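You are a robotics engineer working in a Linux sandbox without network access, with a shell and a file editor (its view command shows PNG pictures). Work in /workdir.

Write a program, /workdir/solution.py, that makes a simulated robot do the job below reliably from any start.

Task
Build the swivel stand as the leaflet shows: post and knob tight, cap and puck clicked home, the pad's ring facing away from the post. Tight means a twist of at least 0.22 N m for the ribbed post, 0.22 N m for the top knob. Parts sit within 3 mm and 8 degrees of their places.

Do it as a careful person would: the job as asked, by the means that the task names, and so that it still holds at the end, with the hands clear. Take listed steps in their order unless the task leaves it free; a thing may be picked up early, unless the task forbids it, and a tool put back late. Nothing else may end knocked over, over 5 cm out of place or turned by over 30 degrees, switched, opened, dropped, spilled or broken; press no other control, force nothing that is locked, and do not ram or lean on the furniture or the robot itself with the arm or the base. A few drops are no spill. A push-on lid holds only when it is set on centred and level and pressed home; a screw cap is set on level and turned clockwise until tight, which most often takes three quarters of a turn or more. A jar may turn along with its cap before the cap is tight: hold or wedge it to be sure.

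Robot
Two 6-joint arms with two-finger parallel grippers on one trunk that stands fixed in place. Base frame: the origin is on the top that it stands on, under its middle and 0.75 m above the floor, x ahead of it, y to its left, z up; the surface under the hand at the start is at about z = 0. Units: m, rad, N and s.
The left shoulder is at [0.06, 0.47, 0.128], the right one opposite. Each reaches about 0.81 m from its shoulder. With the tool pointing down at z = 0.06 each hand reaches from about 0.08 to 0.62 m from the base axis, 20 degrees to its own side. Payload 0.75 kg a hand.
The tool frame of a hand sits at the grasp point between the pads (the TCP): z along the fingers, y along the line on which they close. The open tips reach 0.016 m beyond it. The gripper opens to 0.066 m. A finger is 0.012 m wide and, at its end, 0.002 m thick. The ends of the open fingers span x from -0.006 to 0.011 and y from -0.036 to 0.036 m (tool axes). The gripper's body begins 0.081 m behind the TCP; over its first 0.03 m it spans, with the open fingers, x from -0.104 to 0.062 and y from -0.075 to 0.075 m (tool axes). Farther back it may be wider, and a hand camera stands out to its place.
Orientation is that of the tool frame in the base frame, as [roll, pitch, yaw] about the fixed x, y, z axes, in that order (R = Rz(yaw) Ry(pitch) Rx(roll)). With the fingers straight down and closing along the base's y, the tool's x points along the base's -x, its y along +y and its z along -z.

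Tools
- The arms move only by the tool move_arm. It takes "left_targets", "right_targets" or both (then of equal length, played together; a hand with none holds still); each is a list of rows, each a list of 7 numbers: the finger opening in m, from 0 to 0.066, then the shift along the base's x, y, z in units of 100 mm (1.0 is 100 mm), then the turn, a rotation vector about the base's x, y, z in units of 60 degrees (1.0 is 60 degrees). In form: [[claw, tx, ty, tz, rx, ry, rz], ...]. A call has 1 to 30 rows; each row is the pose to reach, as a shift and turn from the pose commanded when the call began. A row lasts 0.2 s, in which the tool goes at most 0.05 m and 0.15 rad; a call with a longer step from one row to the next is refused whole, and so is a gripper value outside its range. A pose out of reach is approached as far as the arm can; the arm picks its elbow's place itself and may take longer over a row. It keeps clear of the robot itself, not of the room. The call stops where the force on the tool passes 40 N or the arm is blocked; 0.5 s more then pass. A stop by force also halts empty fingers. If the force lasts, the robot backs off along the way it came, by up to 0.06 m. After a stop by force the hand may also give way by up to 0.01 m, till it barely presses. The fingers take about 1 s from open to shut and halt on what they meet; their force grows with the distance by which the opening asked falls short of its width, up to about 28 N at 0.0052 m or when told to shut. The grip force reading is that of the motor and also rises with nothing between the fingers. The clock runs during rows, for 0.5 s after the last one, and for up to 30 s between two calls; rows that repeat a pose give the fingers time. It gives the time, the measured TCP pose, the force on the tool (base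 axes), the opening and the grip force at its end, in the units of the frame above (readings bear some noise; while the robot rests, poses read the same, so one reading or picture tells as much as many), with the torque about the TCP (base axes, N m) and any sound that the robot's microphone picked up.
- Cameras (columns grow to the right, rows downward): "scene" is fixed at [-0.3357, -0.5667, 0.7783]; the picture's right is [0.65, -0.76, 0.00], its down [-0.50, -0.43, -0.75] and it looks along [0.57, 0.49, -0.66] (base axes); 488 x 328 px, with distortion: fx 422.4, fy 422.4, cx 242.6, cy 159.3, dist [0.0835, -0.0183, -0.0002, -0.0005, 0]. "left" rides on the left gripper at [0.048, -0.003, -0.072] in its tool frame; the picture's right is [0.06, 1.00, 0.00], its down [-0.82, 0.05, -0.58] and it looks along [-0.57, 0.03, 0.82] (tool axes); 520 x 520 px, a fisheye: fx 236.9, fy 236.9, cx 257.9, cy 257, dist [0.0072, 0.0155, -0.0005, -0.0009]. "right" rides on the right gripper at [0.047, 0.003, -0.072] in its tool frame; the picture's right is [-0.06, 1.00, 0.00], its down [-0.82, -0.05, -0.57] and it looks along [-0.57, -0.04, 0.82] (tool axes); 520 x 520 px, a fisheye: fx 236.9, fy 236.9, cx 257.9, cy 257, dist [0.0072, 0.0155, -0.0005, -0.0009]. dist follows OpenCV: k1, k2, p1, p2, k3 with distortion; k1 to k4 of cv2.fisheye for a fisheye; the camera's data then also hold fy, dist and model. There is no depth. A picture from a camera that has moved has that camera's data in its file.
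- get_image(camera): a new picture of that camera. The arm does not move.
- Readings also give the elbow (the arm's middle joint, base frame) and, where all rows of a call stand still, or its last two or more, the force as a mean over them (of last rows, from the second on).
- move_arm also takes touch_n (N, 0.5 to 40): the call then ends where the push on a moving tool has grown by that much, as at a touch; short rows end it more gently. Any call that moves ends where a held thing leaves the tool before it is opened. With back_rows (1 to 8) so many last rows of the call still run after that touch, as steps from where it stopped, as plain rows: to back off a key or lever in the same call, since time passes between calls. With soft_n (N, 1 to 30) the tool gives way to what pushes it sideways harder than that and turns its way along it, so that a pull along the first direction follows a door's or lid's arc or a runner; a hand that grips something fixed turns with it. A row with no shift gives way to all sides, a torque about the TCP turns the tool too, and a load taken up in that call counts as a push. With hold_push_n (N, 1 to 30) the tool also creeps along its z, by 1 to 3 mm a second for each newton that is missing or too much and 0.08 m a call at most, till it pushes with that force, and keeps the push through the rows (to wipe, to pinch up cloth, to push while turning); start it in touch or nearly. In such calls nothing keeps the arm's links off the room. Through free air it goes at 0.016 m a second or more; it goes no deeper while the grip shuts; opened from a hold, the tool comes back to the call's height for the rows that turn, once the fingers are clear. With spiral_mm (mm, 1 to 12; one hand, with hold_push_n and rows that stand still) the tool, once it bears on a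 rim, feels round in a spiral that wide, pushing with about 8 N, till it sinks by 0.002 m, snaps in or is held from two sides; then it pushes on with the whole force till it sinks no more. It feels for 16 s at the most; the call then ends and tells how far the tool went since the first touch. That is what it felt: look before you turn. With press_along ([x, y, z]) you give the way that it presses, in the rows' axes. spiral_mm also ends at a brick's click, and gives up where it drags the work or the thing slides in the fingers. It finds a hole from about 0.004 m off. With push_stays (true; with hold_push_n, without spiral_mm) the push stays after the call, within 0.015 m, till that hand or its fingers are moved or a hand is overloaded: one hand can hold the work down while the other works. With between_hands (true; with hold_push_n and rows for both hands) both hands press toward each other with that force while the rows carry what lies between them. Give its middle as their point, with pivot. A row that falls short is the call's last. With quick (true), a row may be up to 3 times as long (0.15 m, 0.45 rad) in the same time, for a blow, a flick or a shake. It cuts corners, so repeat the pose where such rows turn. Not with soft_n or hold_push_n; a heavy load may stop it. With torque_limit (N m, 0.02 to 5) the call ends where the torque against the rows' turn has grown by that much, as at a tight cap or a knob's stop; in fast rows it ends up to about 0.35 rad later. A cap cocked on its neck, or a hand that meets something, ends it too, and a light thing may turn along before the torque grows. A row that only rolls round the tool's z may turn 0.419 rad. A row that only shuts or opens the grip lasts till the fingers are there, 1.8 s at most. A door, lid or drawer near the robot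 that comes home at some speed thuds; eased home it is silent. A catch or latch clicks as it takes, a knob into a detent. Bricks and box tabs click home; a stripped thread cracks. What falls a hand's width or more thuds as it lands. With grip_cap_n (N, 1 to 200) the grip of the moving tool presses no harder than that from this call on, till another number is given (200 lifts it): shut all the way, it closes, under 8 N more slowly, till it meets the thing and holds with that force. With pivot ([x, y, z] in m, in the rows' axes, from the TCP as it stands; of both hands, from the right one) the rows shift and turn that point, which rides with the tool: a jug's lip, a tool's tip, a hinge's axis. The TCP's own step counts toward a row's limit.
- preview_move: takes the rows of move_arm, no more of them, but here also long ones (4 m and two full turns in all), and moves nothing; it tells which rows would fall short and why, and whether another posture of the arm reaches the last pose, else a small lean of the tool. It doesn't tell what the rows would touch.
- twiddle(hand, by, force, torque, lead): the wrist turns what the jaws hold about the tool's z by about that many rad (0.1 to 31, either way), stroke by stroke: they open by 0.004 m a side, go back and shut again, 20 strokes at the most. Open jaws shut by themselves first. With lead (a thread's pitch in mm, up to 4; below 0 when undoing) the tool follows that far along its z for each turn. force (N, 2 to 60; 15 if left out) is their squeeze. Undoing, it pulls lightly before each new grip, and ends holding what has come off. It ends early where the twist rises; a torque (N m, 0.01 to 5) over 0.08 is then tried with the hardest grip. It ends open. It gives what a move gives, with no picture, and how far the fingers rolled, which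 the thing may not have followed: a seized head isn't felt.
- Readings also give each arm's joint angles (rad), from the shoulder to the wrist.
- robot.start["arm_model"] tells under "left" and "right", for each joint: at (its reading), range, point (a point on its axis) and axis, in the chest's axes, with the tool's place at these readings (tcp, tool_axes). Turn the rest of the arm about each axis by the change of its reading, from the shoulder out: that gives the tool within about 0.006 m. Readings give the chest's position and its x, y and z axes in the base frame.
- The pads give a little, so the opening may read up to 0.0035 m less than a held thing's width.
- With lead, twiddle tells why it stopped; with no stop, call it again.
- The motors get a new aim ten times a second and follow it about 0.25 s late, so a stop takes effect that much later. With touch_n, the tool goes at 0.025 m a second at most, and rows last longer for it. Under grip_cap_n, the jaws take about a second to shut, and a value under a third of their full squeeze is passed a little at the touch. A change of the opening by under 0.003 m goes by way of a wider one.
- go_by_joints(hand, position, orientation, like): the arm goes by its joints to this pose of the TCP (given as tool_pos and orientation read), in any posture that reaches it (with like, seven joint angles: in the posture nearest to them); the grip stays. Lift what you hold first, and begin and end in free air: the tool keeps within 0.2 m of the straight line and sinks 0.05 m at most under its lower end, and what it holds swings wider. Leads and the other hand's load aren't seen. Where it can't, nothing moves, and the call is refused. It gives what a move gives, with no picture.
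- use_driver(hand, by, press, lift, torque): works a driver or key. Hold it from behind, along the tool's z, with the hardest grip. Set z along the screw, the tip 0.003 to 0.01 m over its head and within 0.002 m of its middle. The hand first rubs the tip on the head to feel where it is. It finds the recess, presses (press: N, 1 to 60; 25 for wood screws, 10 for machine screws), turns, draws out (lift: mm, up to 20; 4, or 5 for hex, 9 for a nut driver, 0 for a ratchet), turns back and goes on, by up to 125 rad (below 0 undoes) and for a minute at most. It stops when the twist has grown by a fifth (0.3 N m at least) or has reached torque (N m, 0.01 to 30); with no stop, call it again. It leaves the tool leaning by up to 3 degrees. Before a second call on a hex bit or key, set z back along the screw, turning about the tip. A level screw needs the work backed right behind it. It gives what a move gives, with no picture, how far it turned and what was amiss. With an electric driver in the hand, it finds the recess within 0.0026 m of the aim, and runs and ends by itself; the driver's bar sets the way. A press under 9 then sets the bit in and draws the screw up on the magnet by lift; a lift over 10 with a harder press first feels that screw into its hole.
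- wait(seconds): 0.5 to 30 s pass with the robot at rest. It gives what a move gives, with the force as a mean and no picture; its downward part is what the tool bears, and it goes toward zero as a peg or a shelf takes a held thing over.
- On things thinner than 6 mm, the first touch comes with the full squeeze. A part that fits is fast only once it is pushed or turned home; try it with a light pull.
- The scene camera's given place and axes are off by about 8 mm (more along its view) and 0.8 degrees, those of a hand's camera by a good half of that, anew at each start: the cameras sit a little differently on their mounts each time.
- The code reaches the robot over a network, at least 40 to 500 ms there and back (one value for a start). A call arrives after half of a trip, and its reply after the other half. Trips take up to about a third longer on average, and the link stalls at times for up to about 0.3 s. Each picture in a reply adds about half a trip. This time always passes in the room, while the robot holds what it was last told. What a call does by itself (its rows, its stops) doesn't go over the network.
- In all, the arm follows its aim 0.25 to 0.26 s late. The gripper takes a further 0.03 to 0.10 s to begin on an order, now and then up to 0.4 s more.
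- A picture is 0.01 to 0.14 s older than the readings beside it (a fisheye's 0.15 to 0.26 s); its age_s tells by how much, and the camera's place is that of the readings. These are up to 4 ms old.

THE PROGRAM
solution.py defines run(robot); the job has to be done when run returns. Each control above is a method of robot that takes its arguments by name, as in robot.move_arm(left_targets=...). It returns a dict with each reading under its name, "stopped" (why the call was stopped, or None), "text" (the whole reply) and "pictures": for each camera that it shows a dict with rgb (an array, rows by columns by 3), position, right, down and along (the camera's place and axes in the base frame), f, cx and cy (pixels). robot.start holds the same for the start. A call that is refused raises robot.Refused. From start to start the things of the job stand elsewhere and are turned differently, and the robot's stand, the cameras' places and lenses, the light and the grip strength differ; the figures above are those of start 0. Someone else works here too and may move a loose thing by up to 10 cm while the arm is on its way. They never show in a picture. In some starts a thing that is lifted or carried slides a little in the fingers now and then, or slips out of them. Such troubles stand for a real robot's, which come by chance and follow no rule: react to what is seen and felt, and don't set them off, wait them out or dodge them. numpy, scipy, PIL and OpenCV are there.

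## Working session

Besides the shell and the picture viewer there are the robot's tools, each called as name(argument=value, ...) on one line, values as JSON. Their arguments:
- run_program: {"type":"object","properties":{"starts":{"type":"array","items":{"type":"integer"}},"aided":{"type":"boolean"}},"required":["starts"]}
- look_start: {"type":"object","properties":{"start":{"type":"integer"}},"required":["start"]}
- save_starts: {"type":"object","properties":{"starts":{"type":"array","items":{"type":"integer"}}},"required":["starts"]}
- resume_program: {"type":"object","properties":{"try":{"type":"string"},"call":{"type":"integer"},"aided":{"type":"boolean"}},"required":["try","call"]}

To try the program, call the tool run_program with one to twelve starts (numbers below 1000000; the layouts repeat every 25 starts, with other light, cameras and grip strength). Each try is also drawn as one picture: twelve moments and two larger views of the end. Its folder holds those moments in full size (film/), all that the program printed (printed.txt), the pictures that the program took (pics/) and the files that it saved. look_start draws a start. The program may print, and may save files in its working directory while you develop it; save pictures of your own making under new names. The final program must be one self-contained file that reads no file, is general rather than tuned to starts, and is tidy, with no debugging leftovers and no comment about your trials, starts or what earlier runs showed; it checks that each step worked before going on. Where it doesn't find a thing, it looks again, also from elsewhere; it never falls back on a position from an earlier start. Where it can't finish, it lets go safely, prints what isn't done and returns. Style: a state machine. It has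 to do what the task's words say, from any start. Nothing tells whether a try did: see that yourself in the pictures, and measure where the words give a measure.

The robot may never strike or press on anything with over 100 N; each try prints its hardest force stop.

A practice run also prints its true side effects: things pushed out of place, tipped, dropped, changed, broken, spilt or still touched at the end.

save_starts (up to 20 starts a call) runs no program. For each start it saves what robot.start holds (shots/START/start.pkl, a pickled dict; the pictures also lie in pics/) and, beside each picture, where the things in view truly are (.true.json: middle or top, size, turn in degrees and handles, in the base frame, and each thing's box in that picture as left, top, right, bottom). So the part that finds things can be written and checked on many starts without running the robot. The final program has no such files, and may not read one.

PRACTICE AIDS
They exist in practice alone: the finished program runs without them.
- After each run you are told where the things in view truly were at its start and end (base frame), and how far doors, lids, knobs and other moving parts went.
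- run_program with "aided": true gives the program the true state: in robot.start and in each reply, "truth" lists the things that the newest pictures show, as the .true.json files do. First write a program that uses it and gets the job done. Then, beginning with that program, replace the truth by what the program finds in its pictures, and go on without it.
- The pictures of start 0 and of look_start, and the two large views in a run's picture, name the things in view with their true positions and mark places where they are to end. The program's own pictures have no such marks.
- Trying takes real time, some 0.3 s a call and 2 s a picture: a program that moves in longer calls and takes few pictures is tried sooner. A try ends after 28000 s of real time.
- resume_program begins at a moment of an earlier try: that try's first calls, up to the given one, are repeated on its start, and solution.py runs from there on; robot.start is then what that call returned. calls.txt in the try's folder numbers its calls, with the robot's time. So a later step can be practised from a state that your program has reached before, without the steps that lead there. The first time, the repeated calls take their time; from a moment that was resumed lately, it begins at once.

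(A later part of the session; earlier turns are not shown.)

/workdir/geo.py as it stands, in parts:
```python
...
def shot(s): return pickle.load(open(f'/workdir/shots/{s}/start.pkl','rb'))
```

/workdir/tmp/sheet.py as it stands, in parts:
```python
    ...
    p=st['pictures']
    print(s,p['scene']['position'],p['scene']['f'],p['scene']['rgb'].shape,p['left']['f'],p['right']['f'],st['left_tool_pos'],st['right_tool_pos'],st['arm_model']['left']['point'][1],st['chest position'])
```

run_program(starts=[0], aided=true)

```text
start 0: the program ran to its end; ended at 18 s after 26 calls; force stops 0; side effects: none; picture: runs/004_start0/film.png
truly, at the start (base frame, m): round base plate middle [0.176, 0.155, 0.03], turned -30.0 degrees; steel slug middle [0.379, 0.02, 0.007], turned -6.0 degrees; steel slug middle [0.446, 0.084, 0.007], turned 88.0 degrees; steel slug middle [0.316, 0.169, 0.007], turned -134.0 degrees; steel slug middle [0.3, 0.231, 0.007], turned 4.0 degrees; base cover middle [0.227, 0.424, 0.017], turned 110.0 degrees; silver trim ring middle [0.297, -0.039, 0.004], turned 21.0 degrees; white glide ring middle [0.224, -0.02, 0.004], turned -34.0 degrees; white glide ring middle [0.373, -0.062, 0.004], turned 168.0 degrees; two armed collar middle [0.288, -0.217, 0.017], turned 165.0 degrees; pinned link middle [0.536, -0.378, 0.014], turned -73.0 degrees; pad socket middle [0.2, -0.091, 0.018], turned -76.0 degrees; ring marked pad middle [0.405, -0.343, 0.069], turned -90.0 degrees; watch cradle middle [0.198, -0.247, 0.013], turned 81.0 degrees; ribbed post middle [0.318, 0.045, 0.043], turned 18.0 degrees; top knob middle [0.44, -0.175, 0.01], turned 149.0 degrees
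truly, at the end (base frame, m): round base plate middle [0.176, 0.155, 0.03], turned -30.0 degrees; steel slug middle [0.379, 0.02, 0.007], turned -6.0 degrees; steel slug middle [0.446, 0.084, 0.007], turned 88.0 degrees; steel slug middle [0.316, 0.169, 0.007], turned -134.0 degrees; steel slug middle [0.3, 0.231, 0.007], turned 4.0 degrees; base cover middle [0.227, 0.424, 0.017], turned 110.0 degrees; silver trim ring middle [0.297, -0.039, 0.004], turned 21.0 degrees; white glide ring middle [0.224, -0.02, 0.004], turned -34.0 degrees; white glide ring middle [0.373, -0.062, 0.004], turned 168.0 degrees; two armed collar middle [0.288, -0.217, 0.017], turned 165.0 degrees; pinned link middle [0.536, -0.378, 0.014], turned -73.0 degrees; pad socket middle [0.2, -0.091, 0.018], turned -76.0 degrees; ring marked pad middle [0.405, -0.343, 0.069], turned -90.0 degrees; watch cradle middle [0.198, -0.247, 0.013], turned 81.0 degrees; ribbed post middle [0.318, 0.045, 0.043], turned 18.0 degrees; top knob middle [0.44, -0.175, 0.01], turned 149.0 degrees
0.1279]
chest axes: [[1.0, 0.0, 0.0], [0.0, 1.0, 0.0], [0.0, 0.0, 1.0]]
dict_keys(['stopped', 'text', 'clock', 'left_tool_pos', 'left_orientation', 'left_force', 'left_torque', 'left_grip_width', 'left_grasp_force', 'left_joint angles', 'left_elbow', 'right_tool_pos', 'right_orientation', 'right_force', 'right_torque', 'right_grip_width', 'right_grasp_force', 'right_joint angles', 'right_elbow', "right joints allow a turn about the tool's z of", 'chest position', 'chest axes', 'truth', 'pictures']) 1.4443297386169434
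left cmd [0.53 0.12 0.26] err [-5.6 -3.2  0.3] [ 0.06  0.69 -1.22] F [-1.6, 1.4, 1.0] T [0.05, 0.1, 0.01] g 0.066 0.0 t 3.9 None []
1.493987798690796
left cmd [0.49 0.12 0.18] err [ -2.2   0.9 -10.2] [ 0.94  0.96 -0.55] F [5.7, -5.9, 0.0] T [0.03, 0.05, 0.03] g 0.066 0.2 t 5.2 None []
1.5855989456176758
left cmd [0.455 0.12  0.11 ] err [-0.8 -1.   4.2] [-0.2  -0.11 -0.57] F [0.7, 0.3, 2.5] T [0.07, 0.0, 0.02] g 0.066 0.1 t 6.3 None []
1.2976329326629639
left cmd [0.53 0.04 0.26] err [-0.2 -2.1 -3.2] [ 0.38  0.22 -0.93] F [-7.6, 10.1, -3.4] T [-0.05, -0.05, 0.06] g 0.066 0.2 t 8.0 None []
1.3005964756011963
left cmd [0.49 0.04 0.18] err [  0.6  -1.5 -15.4] [ 1.34  1.06 -0.7 ] F [6.4, -9.7, -0.5] T [0.04, 0.11, -0.03] g 0.066 0.1 t 9.3 None []
1.2870302200317383
left cmd [0.455 0.04  0.11 ] err [ -3.4   1.1 -10.4] [ 0.96  0.56 -0.62] F [3.8, -4.6, -0.4] T [0.06, -0.01, -0.03] g 0.066 0.0 t 10.4 None []
1.4502613544464111
left cmd [ 0.53 -0.04  0.26] err [-25.   21.4 -44.1] [ 0.56  0.16 -1.11] F [-4.1, 7.9, -1.2] T [-0.04, -0.09, 0.05] g 0.066 0.0 t 12.0 None []
1.3091299533843994
left cmd [ 0.49 -0.04  0.18] err [-20.6  24.5 -55.9] [ 1.21  0.55 -0.71] F [6.3, -11.8, -1.4] T [0.03, 0.0, 0.0] g 0.066 0.2 t 13.3 None []
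1.2879009246826172
left cmd [ 0.455 -0.04   0.11 ] err [-22.5  28.4 -48.9] [ 0.74  0.16 -0.89] F [2.1, -5.4, -0.8] T [0.05, 0.04, -0.03] g 0.066 0.0 t 14.4 None []
1.3309500217437744
left cmd [ 0.53 -0.12  0.26] err [ -58.    58.4 -111.5] [ 0.45 -0.12 -1.02] F [-3.6, 6.1, 0.5] T [-0.03, -0.02, 0.04] g 0.066 0.1 t 15.8 None []
1.7505688667297363
left cmd [ 0.49 -0.12  0.18] err [ -56.4   61.3 -125.4] [ 1.39  0.31 -0.77] F [4.6, -12.5, -2.7] T [0.06, 0.04, 0.04] g 0.066 0.1 t 17.1 None []
1.3382928371429443
left cmd [ 0.455 -0.12   0.11 ] err [-50.3  61.8 -99.8] [-0.61 -1.26 -0.3 ] F [0.3, -1.2, 8.1] T [-0.12, -0.03, 0.06] g 0.0654 0.1 t 18.2 None []
1.273710012435913
taken dict_keys(['stopped', 'text', 'taken', 'truth', 'pictures'])
```

```bash
cd /workdir; ls -R runs/004_start0 | head -70; head -c 7000 runs/004_start0/printed.txt | cut -c1-600; cat runs/004_start0/calls.txt | head -5 | cut -c1-300
```

```text
runs/004_start0:
calls.txt
film
film.png
log.pkl
pics
printed.txt
solution.py

runs/004_start0/film:
00_0s.png
01_0s.png
02_5s.png
03_5s.png
04_10s.png
05_10s.png
06_16s.png
07_16s.png
08_18s.png
09_18s.png
10_18s.png
11_18s.png

runs/004_start0/pics:
000_left.json
000_left.png
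000_right.json
000_right.png
000_scene.json
000_scene.png
003_left.json
003_left.png
006_left.json
006_left.png
008_left.json
008_left.png
010_left.json
010_left.png
012_left.json
012_left.png
015_left.json
015_left.png
017_left.json
017_left.png
019_left.json
019_left.png
021_left.json
021_left.png
024_left.json
024_left.png
026_left.json
026_left.png
028_left.json
028_left.png
029_scene.json
029_scene.png
/workdir/runs/004_start0 ['Refused', 'start']
[{'name': 'round base plate', 'centre': [0.176, 0.155, 0.03], 'size': [0.132, 0.132, 0.06], 'yaw': -30.0, 'tilt': 0, 'foot_top_z': [0.0, 0.06]}, {'name': 'steel slug', 'centre': [0.379, 0.02, 0.007], 'size': [0.028, 0.028, 0.014], 'yaw': -6.0, 'tilt': 0, 'foot_top_z': [0.0, 0.014]}, {'name': 'steel slug', 'centre': [0.446, 0.084, 0.007], 'size': [0.028, 0.028, 0.014], 'yaw': 88.0, 'tilt': 0, 'foot_top_z': [0.0, 0.014]}, {'name': 'steel slug', 'centre': [0.316, 0.169, 0.007], 'size': [0.028, 0.028, 0.014], 'yaw': -134.0, 'tilt': 0, 'foot_top_z': [0.0, 0.014]}, {'name': 'steel slug', 'centre': [
right cmd [ 0.3  -0.45  0.3 ] err [4.8 0.7 2.2] [ 0.52 -0.23 -0.24] F [3.7, 1.2, 2.2] T [0.05, -0.05, -0.09] g 0.066 0.1 t 1.8 None []
clock: 1.8
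left_tool_pos: [0.337, 0.102, 0.2101]
left_orientation: [3.126, -0.012, 3.135]
left_force: [1.8, -1.2, 1.2]
left_torque: [0.03, 0.06, 0.01]
left_grip_width: 0.066
left_grasp_force: 0.0
left_joint angles: [0.925, 0.375, 0.0, 1.114, 0.002, 1.672, 0.916]
left_elbow: [0.1601, 0.3381, 0.385]
right_tool_pos: [0.3048, -0.4493, 0.3022]
right_orientation: [-3.138, -0.012, -3.141]
right_force: [3.7, 1.2, 2.2]
right_torque: [0.05, -0.05, -0.09]
right_grip_width: 0.066
right_grasp_force: 0.1
right_joint angles: [0.087, -0.339, 0.0, 1.67, -0.003, 1.822, 0.086]
right_elbow: [0.0172, -0.474, 0.4309]
right joints allow a turn about the tool's z of: [2.967, -3.142]
chest position: [-0.0, -0.0001, 0.1279]
chest axes: [[1.0, 0.0, 0.0], [0.0, 1.0, 0.0], [0.0, 0.0, 1.0]]
dict_keys(['stopped', 'text', 'clock', 'left_tool_pos', 'left_orientation', 'left_force', 'left_torque', 'left_grip_width', 'left_grasp_force', 'left_joint angles', 'left_elbow', 'right_tool_pos', 'right_orientation', 'right_force', 'right_torque', 'right_grip_width', 'right_grasp_force', 'right_joint angles', 'right_elbow', "right joints allow a turn about the tool's z of", 'chest position', 'chest axes', 'truth', 'pictures']) 1.4443297386169434
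left cmd [0.53 0.12 0.26] err [-5.6 -3.2  0.3] [ 0.06  0.69 -1.22] F [-1.6, 1.4, 1.0] T [0.05, 0.1, 0.01] g 0.066 0.0 t 3.9 None []
1.493987798690796
left cmd [0.49 0.12 0.18] err [ -2.2   0.9 -10.2] [ 0.94  0.96 -0.55] F [5.7, -5.9, 0.0] T [0.03, 0.05, 0.03] g 0.066 0.2 t 5.2 None []
1.5855989456176758
left cmd [0.455 0.12  0.11 ] err [-0.8 -1.   4.2] [-0.2  -0.11 -0.57] F [0.7, 0.3, 2.5] T [0.07, 0.0, 0.02] g 0.066 0.1 t 6.3 None []
1.2976329326629639
left cmd [0.53 0.04 0.26] err [-0.2 -2.1 -3.2] [ 0.38  0.22 -0.93] F [-7.6, 10.1, -3.4] T [-0.05, -0.05, 0.06] g 0.066 0.2 t 8.0 None []
1.3005964756011963
left cmd [0.49 0.04 0.18] err [  0.6  -1.5 -15.4] [ 1.34  1.06 -0.7 ] F [6.4, -9.7, -0.5] T [0.04, 0.11, -0.03] g 0.066 0.1 t 9.3 None []
1.2870302200317383
left cmd [0.455 0.04  0.11 ] err [ -3.4   1.1 -10.4] [ 0.96  0.56 -0.62] F [3.8, -4.6, -0.4] T [0.06, -0.01, -0.03] g 0.066 0.0 t 10.4 None []
1.4502613544464111
left cmd [ 0.53 -0.04  0.26] err [-25.   21.4 -44.1] [ 0.56  0.16 -1.11] F [-4.1, 7.9, -1.2] T [-0.04, -0.09, 0.05] g 0.066 0.0 t 12.0 None []
1.3091299533843994
left cmd [ 0.49 -0.04  0.18] err [-20.6  24.5 -55.9] [ 1.21  0.55 -0.71] F [6.3, -11.8, -1.4] T [0.03, 0.0, 0.0] g 0.066 0.2 t 13.3 None []
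1.2879009246826172
left cmd [ 0.455 -0.04   0.11 ] err [-22.5  28.4 -48.9] [ 0.74  0.16 -0.89] F [2.1, -5.4, -0.8] T [0.05, 0.04, -0.03] g 0.066 0.0 t 14.4 None []
1.3309500217437744
left cmd [ 0.53 -0.12  0.26] err [ -58.    58.4 -111.5] [ 0.45 -0.12 -1.02] F [-3.6, 6.1, 0.5] T [-0.03, -0.02, 0.04] g 0.066 0.1 t 15.8 None []
1.7505688667297363
left cmd [ 0.49 -0.12  0.18] err [ -56.4   61.3 -125.4] [ 1.39  0.31 -0.77] F [4.6, -12.5, -2.7] T [0.06, 0.04, 0.04] g 0.066 0.1 t 17.1 None []
1.3382928371429443
left cmd [ 0.455 -0.12   0.11 ] err [-50.3  61.8 -99.8] [-0.61 -1.26 -0.3 ] F [0.3, -1.2, 8.1] T [-0.12, -0.03, 0.06] g 0.0654 0.1 t 18.2 None []
1.273710012435913
taken dict_keys(['stopped', 'text', 'taken', 'truth', 'pictures'])
1 1.8 s move_arm
2 3.9 s move_arm
3 4.0 s get_image
4 5.2 s move_arm
5 5.3 s get_image
```

View /workdir/runs/004_start0/film.png

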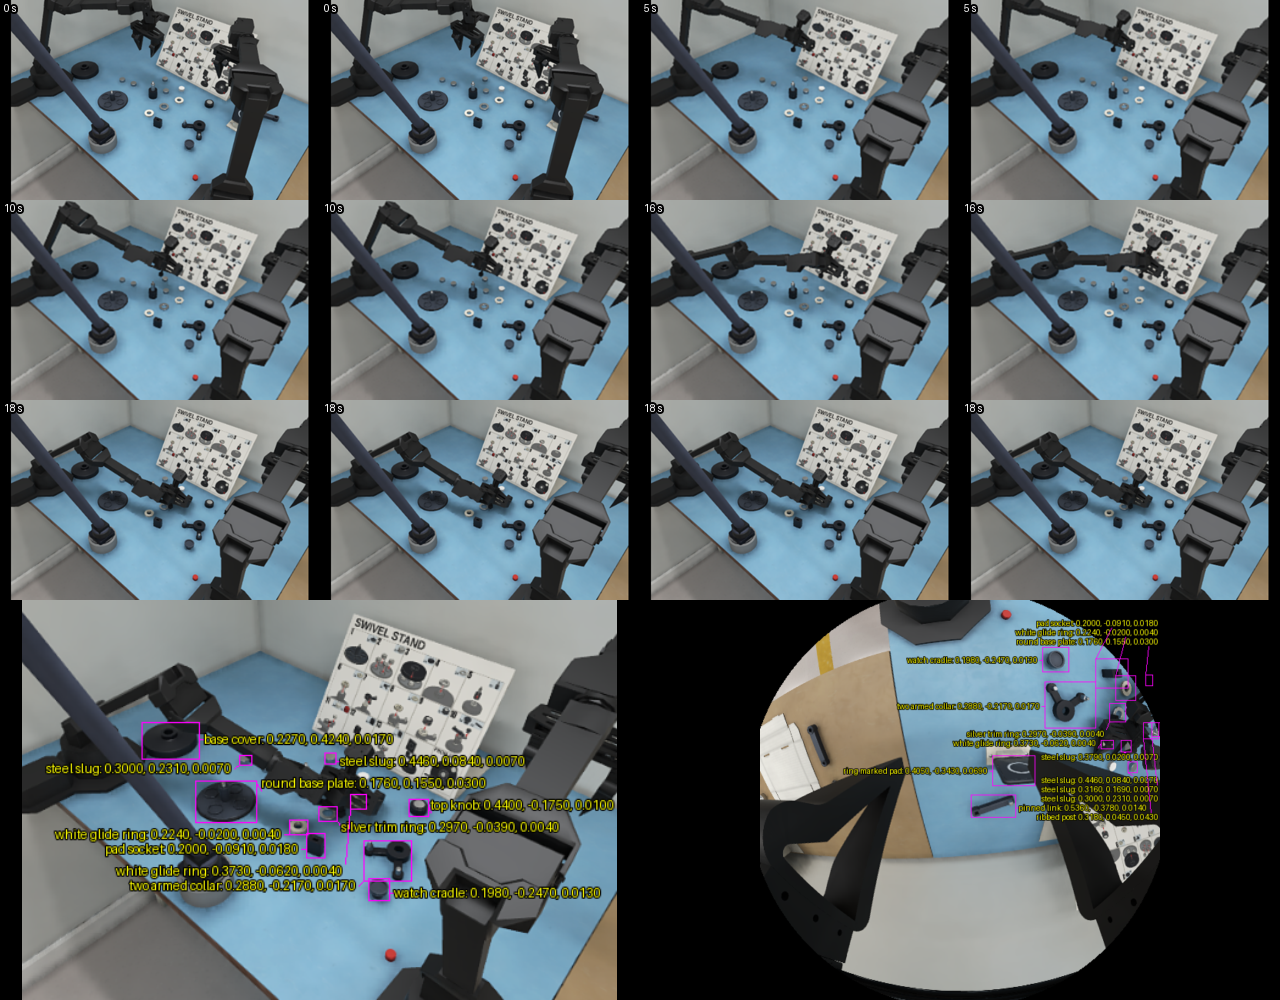

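```bash
cd /workdir; python3 -c "
import pickle,cv2,numpy as np
L=pickle.load(open('runs/004_start0/log.pkl','rb'))
ims=[l['pic']['rgb'][::-1,::-1,::-1] for l in L if l['cam']=='left']
cv2.imwrite('tmp/a.png',np.hstack([np.vstack(ims[i:i+3]) for i in (0,3,6)]))
"
```

```text
(no output)
```

View /workdir/tmp/a.png

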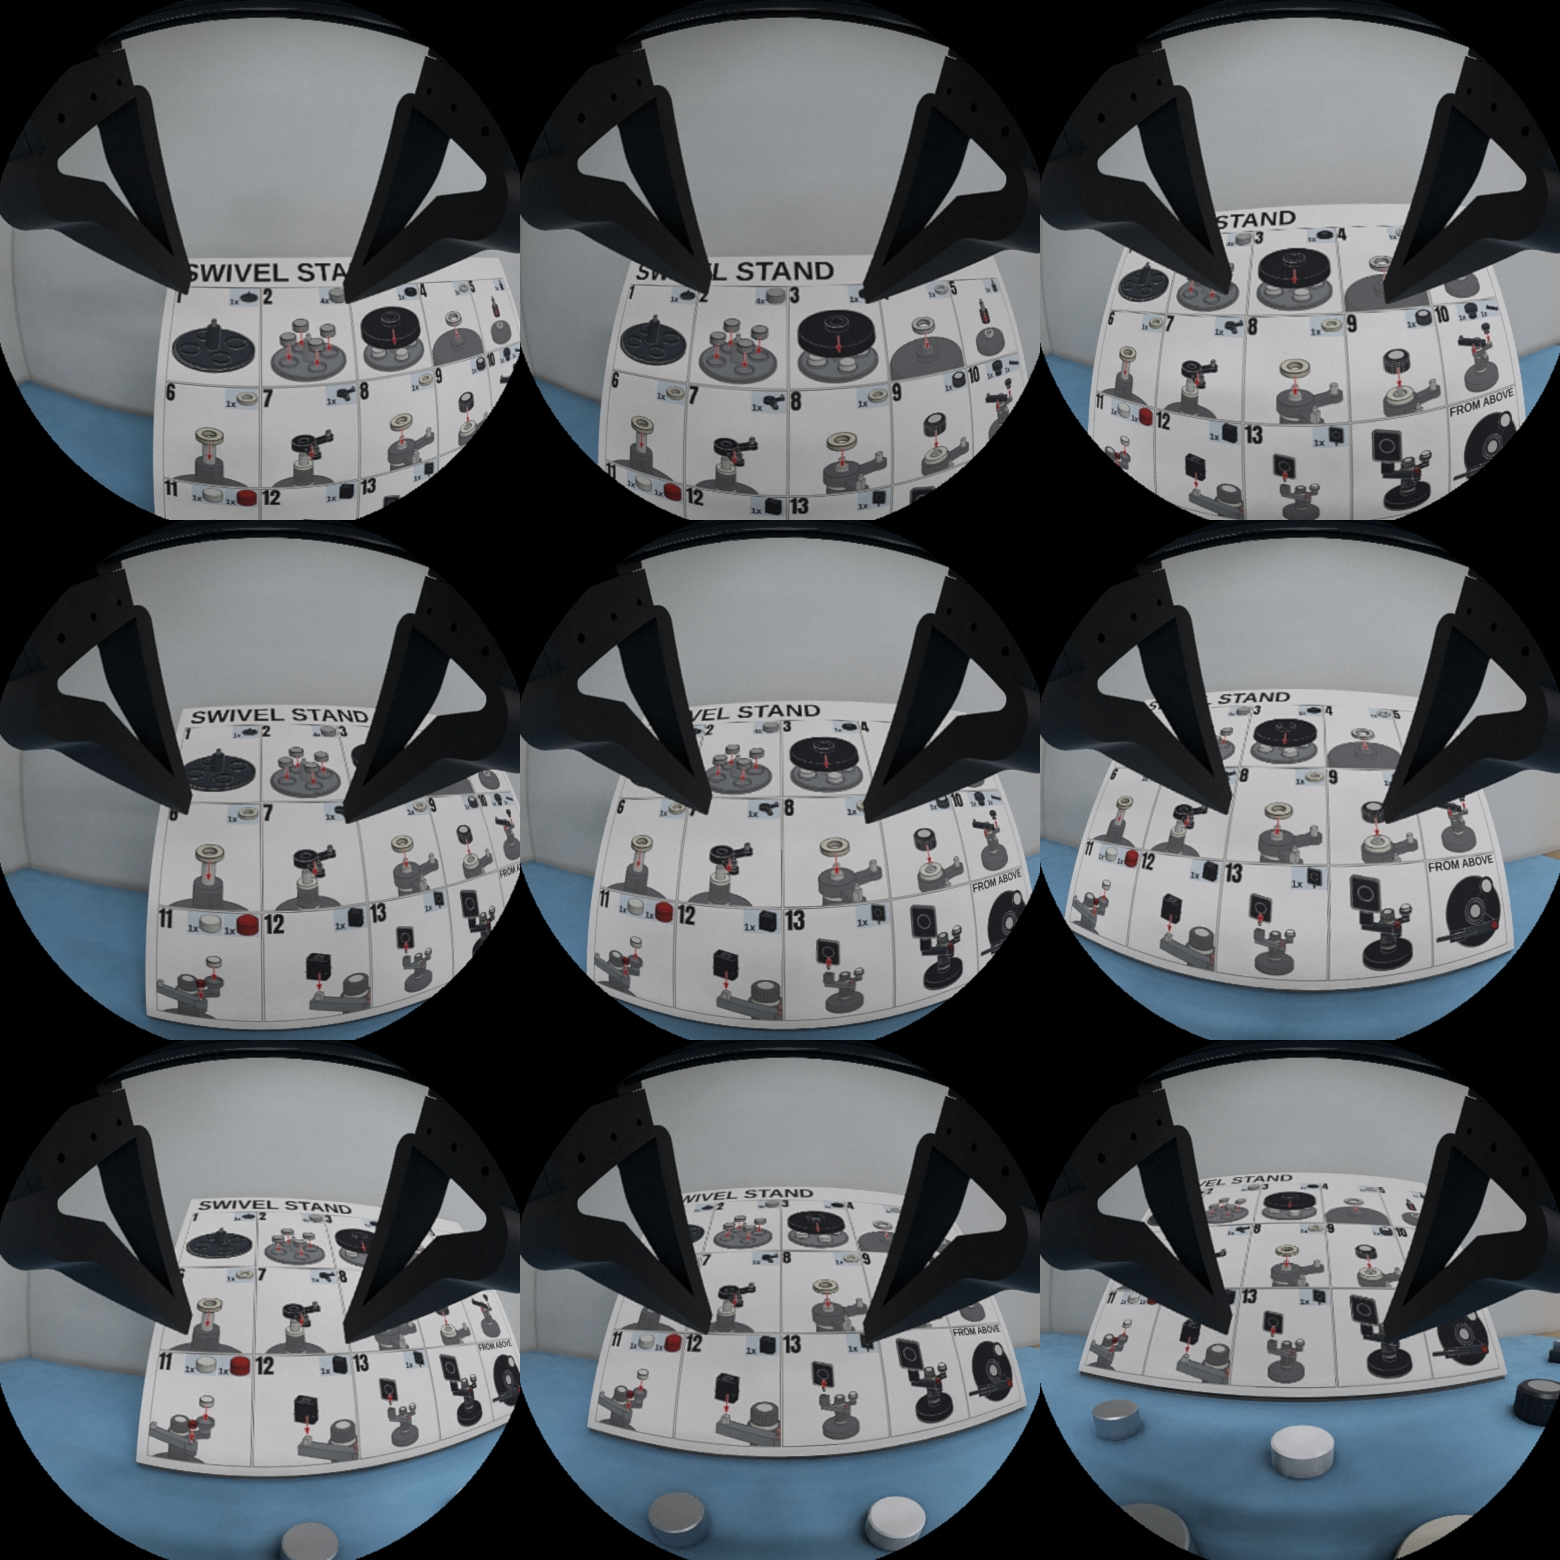

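```bash
cd /workdir; cat > tmp/h.py <<'E'
import sys; sys.path.insert(0,'/workdir')
from geo import *
ims=[]
for s in range(25):
    p=shot(s)['pictures']
    out=[]
    for c in('left','right'):
        im=p[c]['rgb']; g=cv2.cvtColor(im,cv2.COLOR_RGB2GRAY).astype(np.float32)
        hsv=cv2.cvtColor(im,cv2.COLOR_RGB2HSV); m=(hsv[...,0]>90)&(hsv[...,0]<115)&(hsv[...,1]>60)&(hsv[...,2]>70)
        m=cv2.erode(m.astype(np.uint8),np.ones((9,9)))>0
        gx=np.hypot(cv2.Sobel(g,5,1,0),cv2.Sobel(g,5,0,1)); g2=cv2.GaussianBlur(g,(0,0),1.5); gx2=np.hypot(cv2.Sobel(g2,5,1,0),cv2.Sobel(g2,5,0,1))
        out.append((np.median(im[m],0),round(float((g-g2)[m].std()),2),round(float(np.percentile(gx,99.5)/np.percentile(gx2,99.5)),2)))
    print(s,out,p['left']['cx'],p['left']['cy'],p['right']['dist'])
    im=cv2.resize(p['right']['rgb'][::-1,::-1,::-1],(330,330),interpolation=cv2.INTER_AREA); cv2.putText(im,str(s),(5,25),0,1,(0,0,255),2); ims.append(im)
cv2.imwrite('tmp/a.png',np.vstack([np.hstack(ims[i:i+5]) for i in range(0,25,5)]))
from scipy.spatial.transform import Rotation as Rot
for s in (0,1,6):
  for h in('left','right'):
    m=shot(s)['arm_model'][h]; P=np.array(m['point']); q=m['at']
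    u=P[3]-P[1]; f=P[5]-P[3]
    print(h,np.linalg.norm(u),np.linalg.norm(f),np.linalg.norm(m['tcp']-P[5]), 'az',np.arctan2(f[1],f[0]),q[0],'up',np.arctan2(u[:2]@f[:2]/np.linalg.norm(f[:2]),u[2])-q[1],'fore',np.arctan2(np.linalg.norm(f[:2]),f[2])-q[1]-q[3])
E
python3 tmp/h.py
```

```text
0 [(array([102., 141., 173.]), 1.04, 1.93), (array([138., 184., 213.]), 1.48, 1.93)] 257.9 257.0 [ 0.0072  0.0155 -0.0005 -0.0009]
1 [(array([114., 170., 206.]), 1.94, 1.64), (array([105., 150., 177.]), 1.44, 1.79)] 257.9 257.0 [ 0.0072  0.0155 -0.0005 -0.0009]
2 [(array([137., 195., 225.]), 1.42, 2.08), (array([131., 170., 188.]), 1.37, 1.89)] 257.9 257.0 [ 0.0072  0.0155 -0.0005 -0.0009]
3 [(array([ 95., 131., 153.]), 0.92, 1.99), (array([109., 145., 168.]), 0.93, 1.78)] 257.9 257.0 [ 0.0072  0.0155 -0.0005 -0.0009]
4 [(array([100., 145., 176.]), 1.86, 2.09), (array([127., 173., 197.]), 1.25, 1.76)] 257.9 257.0 [ 0.0072  0.0155 -0.0005 -0.0009]
5 [(array([116., 158., 178.]), 1.68, 2.01), (array([121., 158., 179.]), 0.96, 2.18)] 257.9 257.0 [ 0.0072  0.0155 -0.0005 -0.0009]
6 [(array([ 91., 121., 143.]), 1.04, 1.46), (array([125., 179., 213.]), 1.49, 2.0)] 257.9 257.0 [ 0.0072  0.0155 -0.0005 -0.0009]
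7 [(array([100., 145., 174.]), 1.28, 1.99), (array([110., 155., 187.]), 1.43, 1.89)] 257.9 257.0 [ 0.0072  0.0155 -0.0005 -0.0009]
8 [(array([100., 141., 172.]), 1.45, 2.23), (array([115., 169., 205.]), 1.17, 1.63)] 257.9 257.0 [ 0.0072  0.0155 -0.0005 -0.0009]
9 [(array([ 80., 118., 141.]), 0.79, 1.83), (array([ 96., 132., 158.]), 0.77, 1.8)] 257.9 257.0 [ 0.0072  0.0155 -0.0005 -0.0009]
10 [(array([113., 159., 195.]), 2.07, 1.89), (array([ 92., 142., 183.]), 2.19, 1.69)] 257.9 257.0 [ 0.0072  0.0155 -0.0005 -0.0009]
11 [(array([ 95., 129., 152.]), 1.38, 1.89), (array([114., 156., 181.]), 0.79, 1.66)] 257.9 257.0 [ 0.0072  0.0155 -0.0005 -0.0009]
12 [(array([128., 171., 198.]), 1.47, 1.54), (array([157., 206., 221.]), 0.89, 1.46)] 257.9 257.0 [ 0.0072  0.0155 -0.0005 -0.0009]
13 [(array([135., 178., 196.]), 1.16, 2.1), (array([131., 170., 186.]), 1.3, 1.72)] 257.9 257.0 [ 0.0072  0.0155 -0.0005 -0.0009]
14 [(array([ 95., 124., 143.]), 1.17, 1.67), (array([115., 149., 166.]), 1.67, 1.88)] 257.9 257.0 [ 0.0072  0.0155 -0.0005 -0.0009]
15 [(array([106., 151., 184.]), 0.83, 2.03), (array([106., 150., 180.]), 1.81, 1.6)] 257.9 257.0 [ 0.0072  0.0155 -0.0005 -0.0009]
16 [(array([109., 149., 178.]), 1.16, 2.16), (array([121., 174., 208.]), 1.96, 1.79)] 257.9 257.0 [ 0.0072  0.0155 -0.0005 -0.0009]
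17 [(array([112., 155., 178.]), 0.82, 1.74), (array([148., 192., 205.]), 1.64, 1.79)] 257.9 257.0 [ 0.0072  0.0155 -0.0005 -0.0009]
18 [(array([ 93., 131., 158.]), 0.73, 1.68), (array([113., 168., 209.]), 1.2, 2.05)] 257.9 257.0 [ 0.0072  0.0155 -0.0005 -0.0009]
19 [(array([ 98., 137., 170.]), 1.4, 1.64), (array([ 98., 133., 162.]), 1.43, 2.13)] 257.9 257.0 [ 0.0072  0.0155 -0.0005 -0.0009]
20 [(array([108., 145., 172.]), 0.91, 2.22), (array([115., 153., 181.]), 1.24, 1.79)] 257.9 257.0 [ 0.0072  0.0155 -0.0005 -0.0009]
21 [(array([104., 149., 179.]), 1.17, 1.8), (array([ 96., 134., 158.]), 1.19, 1.74)] 257.9 257.0 [ 0.0072  0.0155 -0.0005 -0.0009]
22 [(array([112., 154., 182.]), 0.79, 1.6), (array([103., 137., 156.]), 1.63, 1.79)] 257.9 257.0 [ 0.0072  0.0155 -0.0005 -0.0009]
23 [(array([ 93., 132., 157.]), 0.76, 1.84), (array([118., 160., 183.]), 0.88, 1.84)] 257.9 257.0 [ 0.0072  0.0155 -0.0005 -0.0009]
24 [(array([ 95., 130., 153.]), 0.93, 1.61), (array([116., 167., 196.]), 1.1, 1.99)] 257.9 257.0 [ 0.0072  0.0155 -0.0005 -0.0009]
left 0.3058901273333286 0.2999746822650205 0.1997468898381149 az -0.9251546098590507 0.92502 up 0.19587115459946847 fore 7.616664693577135e-05
right 0.3058792245315134 0.3000100331655593 0.1997445869103841 az 0.5740414210075694 0.57421 up 0.19602442013979346 fore 6.960927837029729e-05
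left 0.3058461704844447 0.3000771400823462 0.19975740286657717 az -1.1102209047491969 1.1102 up 0.19584553309508357 fore -9.61483734651658e-06
right 0.30585517814809027 0.2999960333071089 0.19973309690684718 az 0.625250654256678 0.62518 up 0.1959140387989055 fore -0.00019494217099214062
left 0.3058534289492273 0.2999677649348343 0.19974230898835632 az -0.005025083330812415 0.00506 up 0.19586854967275422 fore 4.4442251862841786e-05
right 0.3059225228713963 0.30000159999573334 0.19973617599223234 az 0.07571703934035219 0.07557 up 0.19590560933459544 fore 0.00014415734511685763
```

View /workdir/tmp/a.png

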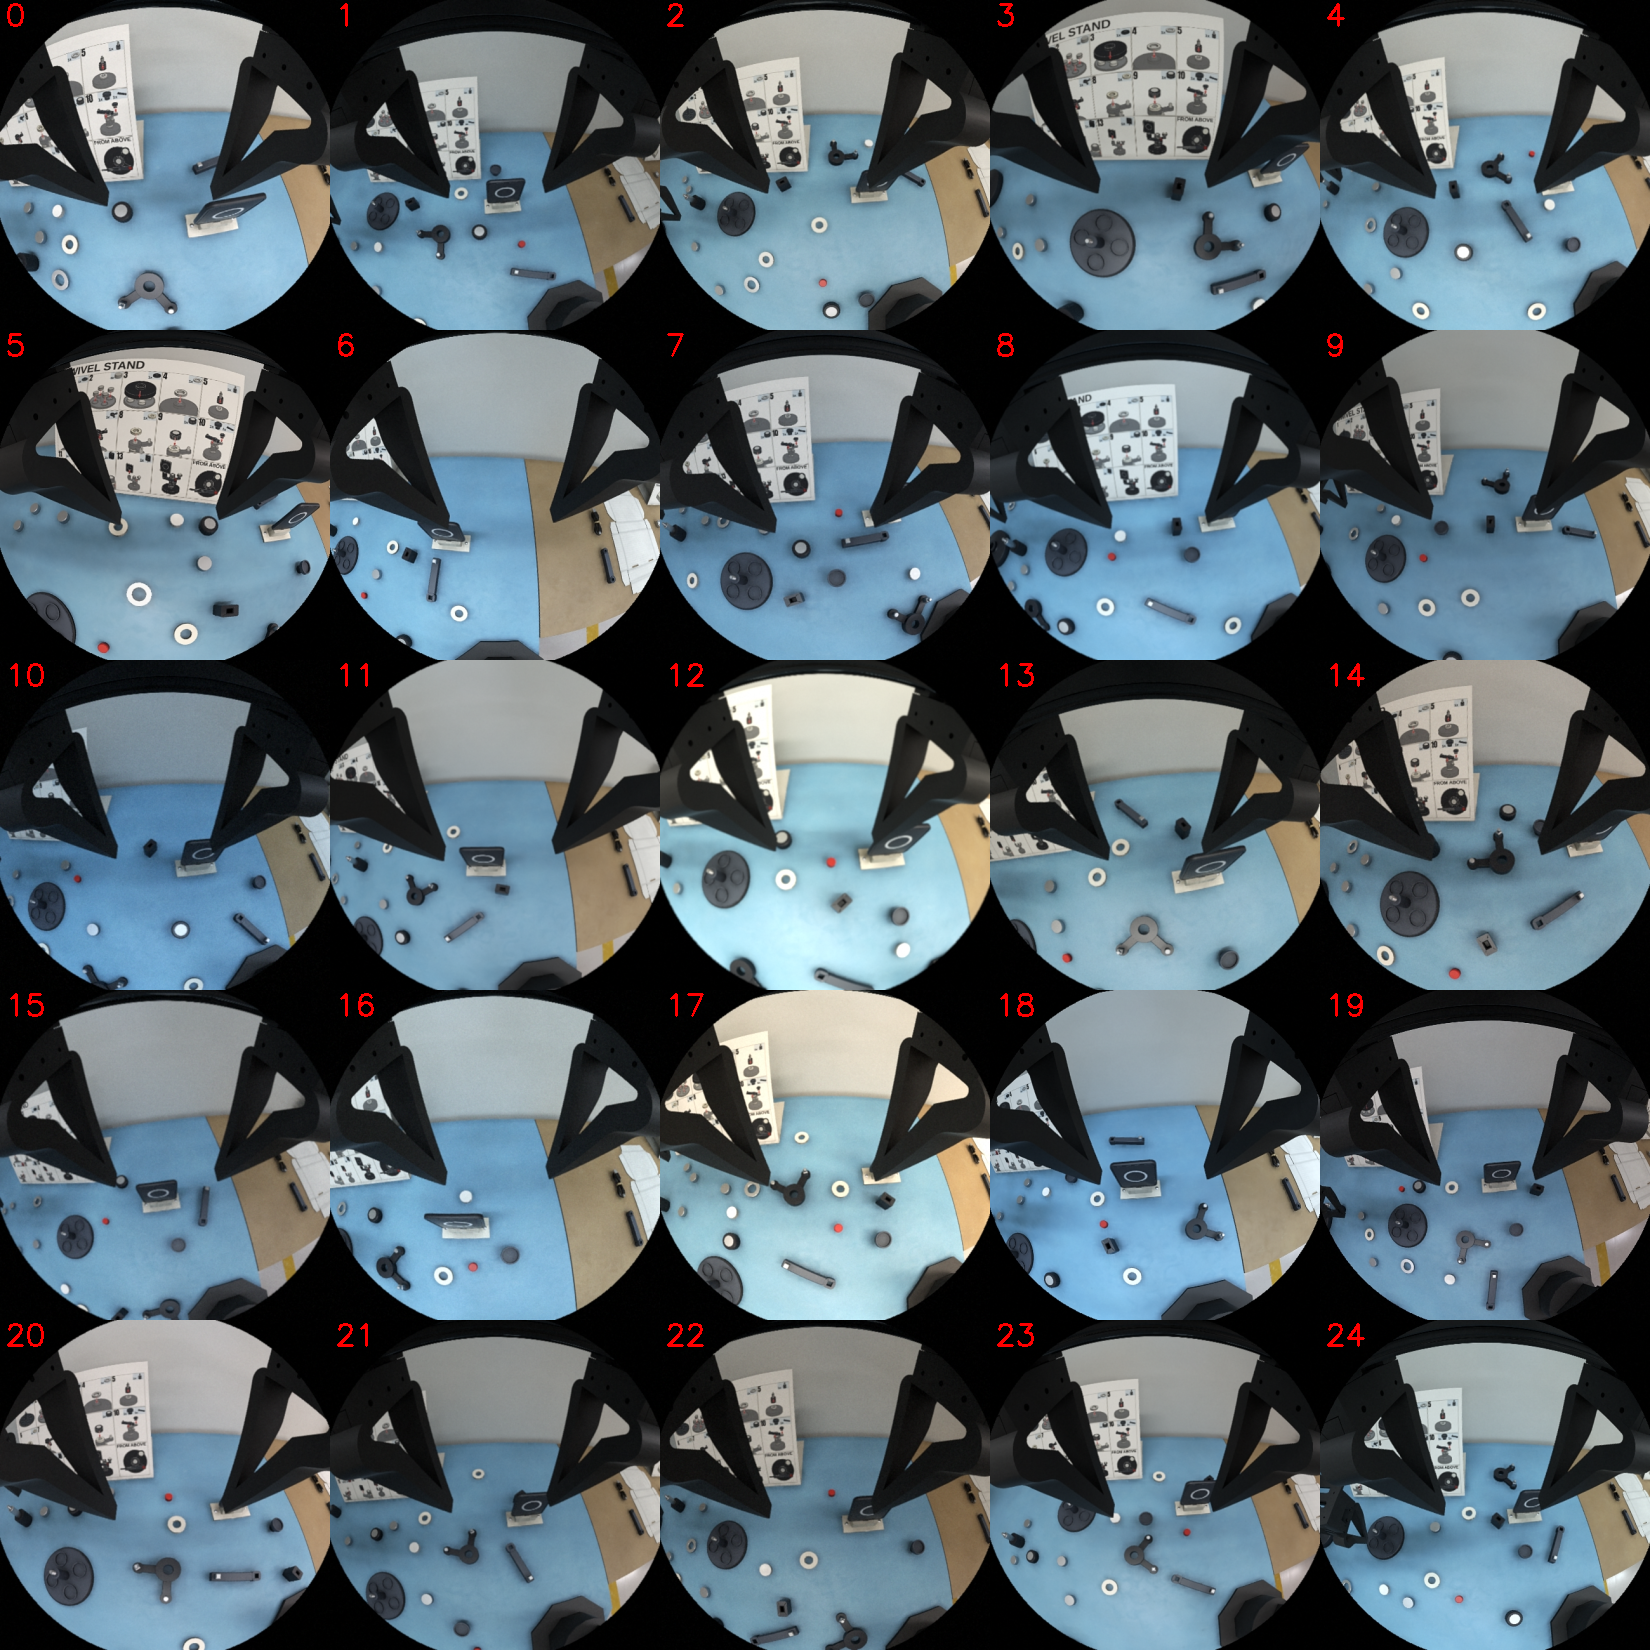

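```bash
cd /workdir; cat > kin.py <<'E'
import numpy as np
from scipy.spatial.transform import Rotation as Rot
DOWN=np.diag([-1.,1,-1])
SIDE={'left':-1.,'right':1.}
SH={'left':np.array([0.06,0.47,0.128]),'right':np.array([0.06,-0.47,0.128])}
L1,L2,L3,BEND=0.30588,0.3,0.19974,0.1959
LO=np.array([-3.054,-1.815,0.035,-3.054,-1.832,-3.054]); HI=np.array([3.054,1.2217,3.106,3.054,2.199,3.054])
def rz(a): c,s=np.cos(a),np.sin(a); return np.array([[c,-s,0],[s,c,0],[0,0,1.]])
def ry(a): c,s=np.cos(a),np.sin(a); return np.array([[c,0,s],[0,1.,0],[-s,0,c]])
def rx(a): c,s=np.cos(a),np.sin(a); return np.array([[1.,0,0],[0,c,-s],[0,s,c]])
def q6(r,h): return np.delete(np.array(r[h+'_joint angles']),2)
def fk(h,q,jac=False):
    s=SIDE[h]; A=rz(s*q[0]); e=SH[h]+(A@ry(q[1]+BEND))[:,2]*L1
    B=A@ry(q[1]+q[2]); w=e+B[:,2]*L2; C=B@rz(s*q[3]); R=C@ry(q[4])@rz(s*q[5]); p=w+R[:,2]*L3
    if not jac: return p,R
    ax=np.array([s*A[:,2],A[:,1],A[:,1],s*B[:,2],C[:,1],s*R[:,2]]); pt=np.array([SH[h],SH[h],e,w,w,w])
    return p,R,np.vstack([np.cross(ax,p-pt).T,ax.T])
def ik(h,p,R):
    s=SIDE[h]; w=p-R[:,2]*L3-SH[h]; az=np.arctan2(w[1],w[0]); r=np.hypot(w[0],w[1]); d=np.linalg.norm(w)
    if d>=L1+L2: return None
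    a=np.arctan2(r,w[2]); a1=a-np.arccos((L1*L1+d*d-L2*L2)/(2*L1*d)); a2=a+np.arccos((L2*L2+d*d-L1*L1)/(2*L2*d))
    M=(rz(az)@ry(a2)).T@R
    return np.array([s*az,a1-BEND,a2-a1+BEND,s*np.arctan2(M[1,2],M[0,2]),np.arccos(np.clip(M[2,2],-1,1)),s*np.arctan2(M[2,1],-M[2,0])])
def ok(h,p,R,m=0.05):
    q=ik(h,np.array(p,float),R)
    return q is not None and (q>LO+m).all() and (q<HI-m).all() and q[2]>0.5 and q[4]>0.25
E
python3 - <<'E'
from kin import *
import pickle
L=pickle.load(open('runs/004_start0/log.pkl','rb'))
np.set_printoptions(precision=4,suppress=True,linewidth=200)
for l in L:
    r=l['read']
    for h in('left',):
        q=q6(r,h); p,R=fk(h,q); Rm=Rot.from_euler('xyz',r[h+'_orientation']).as_matrix()
        pc=l['pic']
        print((p-r[h+'_tool_pos'])*1e3,Rot.from_matrix(R@Rm.T).as_rotvec(),q,Rm.T@(pc['position']-r[h+'_tool_pos']),Rm.T@pc['along'])
from geo import *
for s in range(0,25,2):
    r=shot(s)
    o=[]
    for h in('left','right'):
        pc=r['pictures'][h];Rm=Rot.from_euler('xyz',r[h+'_orientation']).as_matrix()
        o+=[Rm.T@(pc['position']-r[h+'_tool_pos']),Rm.T@pc['along']]
    print(s,*o)
E
```

```text
[ 0.0295  0.4744 -0.2906] [ 0.0015  0.0013 -0.0003] [ 0.846  0.382  1.182 -0.731  1.023  1.035] [ 0.0479 -0.0039 -0.0701] [-0.5751  0.0341  0.8174]
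[-0.225  -0.4186  0.4197] [ 0.0001 -0.0008 -0.0013] [ 0.908  0.349  1.536 -0.929  0.867  1.377] [ 0.0481 -0.0035 -0.0705] [-0.5754  0.0351  0.8171]
[0.1979 0.7202 0.2984] [0.0005 0.0013 0.0014] [ 0.972  0.361  1.73  -1.114  0.798  1.688] [ 0.0481 -0.0035 -0.0705] [-0.5746  0.0345  0.8177]
[-0.2932 -0.1657 -0.7793] [ 0.0022  0.0031 -0.0004] [ 0.941  0.705  0.653 -0.721  1.243  0.965] [ 0.0475 -0.0038 -0.0706] [-0.5731  0.0354  0.8187]
[ 0.2575 -0.1639  0.0764] [ 0.0006 -0.001  -0.0008] [ 1.002  0.597  1.145 -0.866  1.031  1.302] [ 0.048  -0.0035 -0.0703] [-0.5755  0.0354  0.817 ]
[-0.3732 -0.2518 -0.4875] [ 0.0009  0.0018 -0.001 ] [ 1.068  0.585  1.398 -1.009  0.935  1.59 ] [ 0.0482 -0.0034 -0.0703] [-0.5748  0.0345  0.8176]
[ 0.039  -0.0149 -0.9018] [ 0.0022  0.0016 -0.0005] [ 1.035  0.955  0.321 -0.75   1.363  0.974] [ 0.0492 -0.0039 -0.0693] [-0.5731  0.0359  0.8187]
[-0.252   0.1566 -0.9824] [ 0.0016  0.002  -0.0017] [ 1.089  0.777  0.965 -0.888  1.094  1.368] [ 0.0479 -0.003  -0.0709] [-0.5751  0.0339  0.8173]
[-0.0625  0.0648 -0.3003] [0.0029 0.001  0.0001] [ 1.148  0.768  1.203 -1.007  1.     1.63 ] [ 0.0483 -0.0035 -0.0703] [-0.5744  0.0361  0.8178]
[-0.2811 -0.3088 -0.2685] [-0.     -0.0002 -0.0038] [ 1.122  1.084  0.298 -0.805  1.34   1.115] [ 0.0487 -0.0035 -0.0703] [-0.5744  0.0337  0.8179]
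[ 0.1316  0.1377 -0.0999] [ 0.0009  0.0014 -0.0011] [ 1.18   0.967  0.838 -0.927  1.126  1.485] [ 0.0481 -0.0034 -0.0703] [-0.5739  0.0342  0.8182]
[-0.264   0.426  -0.5841] [0.0037 0.0012 0.0008] [ 1.232  0.974  0.997 -1.028  1.063  1.717] [ 0.048  -0.0037 -0.0702] [-0.5759  0.0362  0.8167]
[-0.264   0.426  -0.5841] [0.0037 0.0012 0.0008] [ 1.232  0.974  0.997 -1.028  1.063  1.717] [-0.162  -0.5206 -1.0485] [0.1811 0.5013 0.8461]
0 [ 0.0472 -0.0038 -0.0703] [-0.5745  0.0344  0.8178] [ 0.0464  0.0033 -0.0704] [-0.5743 -0.0338  0.818 ]
2 [ 0.0484 -0.0034 -0.0709] [-0.5723  0.0331  0.8194] [ 0.0469  0.0017 -0.0705] [-0.5719 -0.0352  0.8196]
4 [ 0.0465 -0.0029 -0.0708] [-0.5733  0.0335  0.8186] [ 0.0474  0.0038 -0.0707] [-0.5728 -0.0341  0.8191]
6 [ 0.0477 -0.0023 -0.0708] [-0.5753  0.0349  0.8172] [ 0.0483  0.0032 -0.0706] [-0.5752 -0.0336  0.8173]
8 [ 0.0464 -0.0031 -0.0704] [-0.5732  0.0342  0.8187] [ 0.0471  0.004  -0.0703] [-0.5731 -0.0344  0.8188]
10 [ 0.0472 -0.004  -0.0706] [-0.5741  0.0343  0.818 ] [ 0.046   0.0028 -0.0705] [-0.5739 -0.0353  0.8182]
12 [ 0.0485 -0.0028 -0.071 ] [-0.5748  0.034   0.8177] [ 0.0478  0.002  -0.0709] [-0.5748 -0.0349  0.8176]
14 [ 0.0484 -0.0027 -0.0709] [-0.5744  0.0334  0.8179] [ 0.0479  0.0022 -0.0708] [-0.5729 -0.0364  0.8188]
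16 [ 0.0467 -0.0028 -0.0707] [-0.5756  0.0335  0.8171] [ 0.047   0.0036 -0.0707] [-0.5752 -0.0338  0.8172]
18 [ 0.0486 -0.0027 -0.0705] [-0.5737  0.0341  0.8185] [ 0.0483  0.0019 -0.0705] [-0.5735 -0.0355  0.8184]
20 [ 0.0484 -0.0026 -0.0707] [-0.576   0.0349  0.8168] [ 0.0478  0.0013 -0.0702] [-0.5751 -0.0335  0.8174]
22 [ 0.0471 -0.002  -0.0708] [-0.5717  0.0339  0.8198] [ 0.0483  0.0038 -0.0705] [-0.5724 -0.035   0.8193]
24 [ 0.0477 -0.002  -0.0707] [-0.5727  0.0359  0.8189] [ 0.0487  0.0026 -0.0706] [-0.574  -0.0336  0.8182]
```

```bash
cd /workdir; cat > explib.py <<'E'
import sys; sys.path.insert(0,'/workdir')
import numpy as np, cv2, pickle, time, os
from kin import *
np.set_printoptions(precision=4,suppress=True,linewidth=200)
class X:
    def __init__(s,robot):
        s.r=robot; s.last=robot.start; s.cmd={}; s.grip={}; s.log=[]; s.moves=[]; s.verbose=True
        for h in('left','right'):
            s.cmd[h]=s.pose(h); s.grip[h]=0.066
    def pose(s,h):
        return np.array(s.last[h+'_tool_pos']),Rot.from_euler('xyz',s.last[h+'_orientation']).as_matrix()
    def rows(s,h,poses,**kw):
        p0,R0=s.cmd[h]
        for p,R in poses:
            if not ok(h,p,R): print('NOT OK',p); return None
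        rows=[[s.grip[h],*((p-p0)*10),*(Rot.from_matrix(R@R0.T).as_rotvec()/(np.pi/3))] for p,R in poses]
        t=time.time()
        s.last=s.r.move_arm(**{h+'_targets':[[float(x) for x in r] for r in rows]},**kw)
        s.cmd[h]=poses[-1]; p,R=poses[-1]
        q,Q=s.pose(h)
        s.moves.append(dict(h=h,cmd=poses[-1],kw=kw,read={k:v for k,v in s.last.items() if k not in('pictures',)}))
        if s.verbose: print(h[0],p.round(4),'err',((q-p)*1000).round(1),np.degrees(Rot.from_matrix(Q@R.T).as_rotvec()).round(2),'dq',((ik(h,p,R)-ik(h,q,Q))*1000).round(1),'F',s.last[h+'_force'],'T',s.last[h+'_torque'],'t',s.last['clock'],s.last['stopped'],round(time.time()-t,1))
        return s.last
    def go(s,h,p=None,R=None,g=None,v=0.04,w=0.13,hold=0,**kw):
        p0,R0=s.cmd[h]; p=p0 if p is None else np.array(p,float); R=R0 if R is None else R
        if not ok(h,p,R): print('NOT OK',p); return None
        if g is not None: s.grip[h]=g
        d=p-p0; rv=Rot.from_matrix(R@R0.T).as_rotvec()
        n=int(max(1,np.ceil(np.linalg.norm(d)/v),np.ceil(np.linalg.norm(rv)/w)))
        if n+hold>30:
            if s.go(h,p0+d/2,Rot.from_rotvec(rv/2).as_matrix()@R0,v=v,w=w,**kw) is None: return None
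            return s.go(h,p,R,v=v,w=w,hold=hold,**kw)
        return s.rows(h,[(p0+d*k/n,Rot.from_rotvec(rv*k/n).as_matrix()@R0) for k in list(range(1,n+1))+[n]*hold],**kw)
    def pic(s,c,tag=''):
        r=s.r.get_image(camera=c)
        s.log.append(dict(tag=tag,cam=c,pic=r['pictures'][c],read={k:v for k,v in s.last.items() if k not in('pictures','text')},truth=r.get('truth'),cmd=s.cmd.get(c)))
        return r
    def save(s): pickle.dump(s.log,open('log.pkl','wb')); pickle.dump(s.moves,open('moves.pkl','wb'))
E
cat explib.py > solution.py; cat >> solution.py <<'E'
def run(robot):
    x=X(robot)
    print(robot.preview_move(right_targets=[[0.066,3,0,0,0,0,0]])['text'])
    print(robot.preview_move(right_targets=[[0.066,0,0,0,0,0,0]]))
    x.go('left',[0.3,0.4,0.25],DOWN)
    h='right'
    P=np.array([0.25,-0.05,0.15])
    x.go(h,P,DOWN)
    for i in range(3): x.go(h,hold=5)
    for ax in range(3):
      for sg in (1,-1):
        print('axis',ax,sg)
        for i in range(7):
            P=P+np.eye(3)[ax]*0.002*sg; x.go(h,P)
    rng=np.random.default_rng(0)
    for i in range(8):
        print('dither')
        P=np.array([0.25,-0.08,0.16])+rng.uniform(-.04,.04,3); R=rz(rng.uniform(-.5,.5))@DOWN
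        x.go(h,P,R)
        q=ik(h,P,R)
        x.rows(h,[fk(h,q+np.array([1,1,-1,1,1,1])*0.025*(1-k/10)*(-1)**k) for k in range(11) for j in range(1+i%2)])
    x.save()
E
```

```text
(no output)
```

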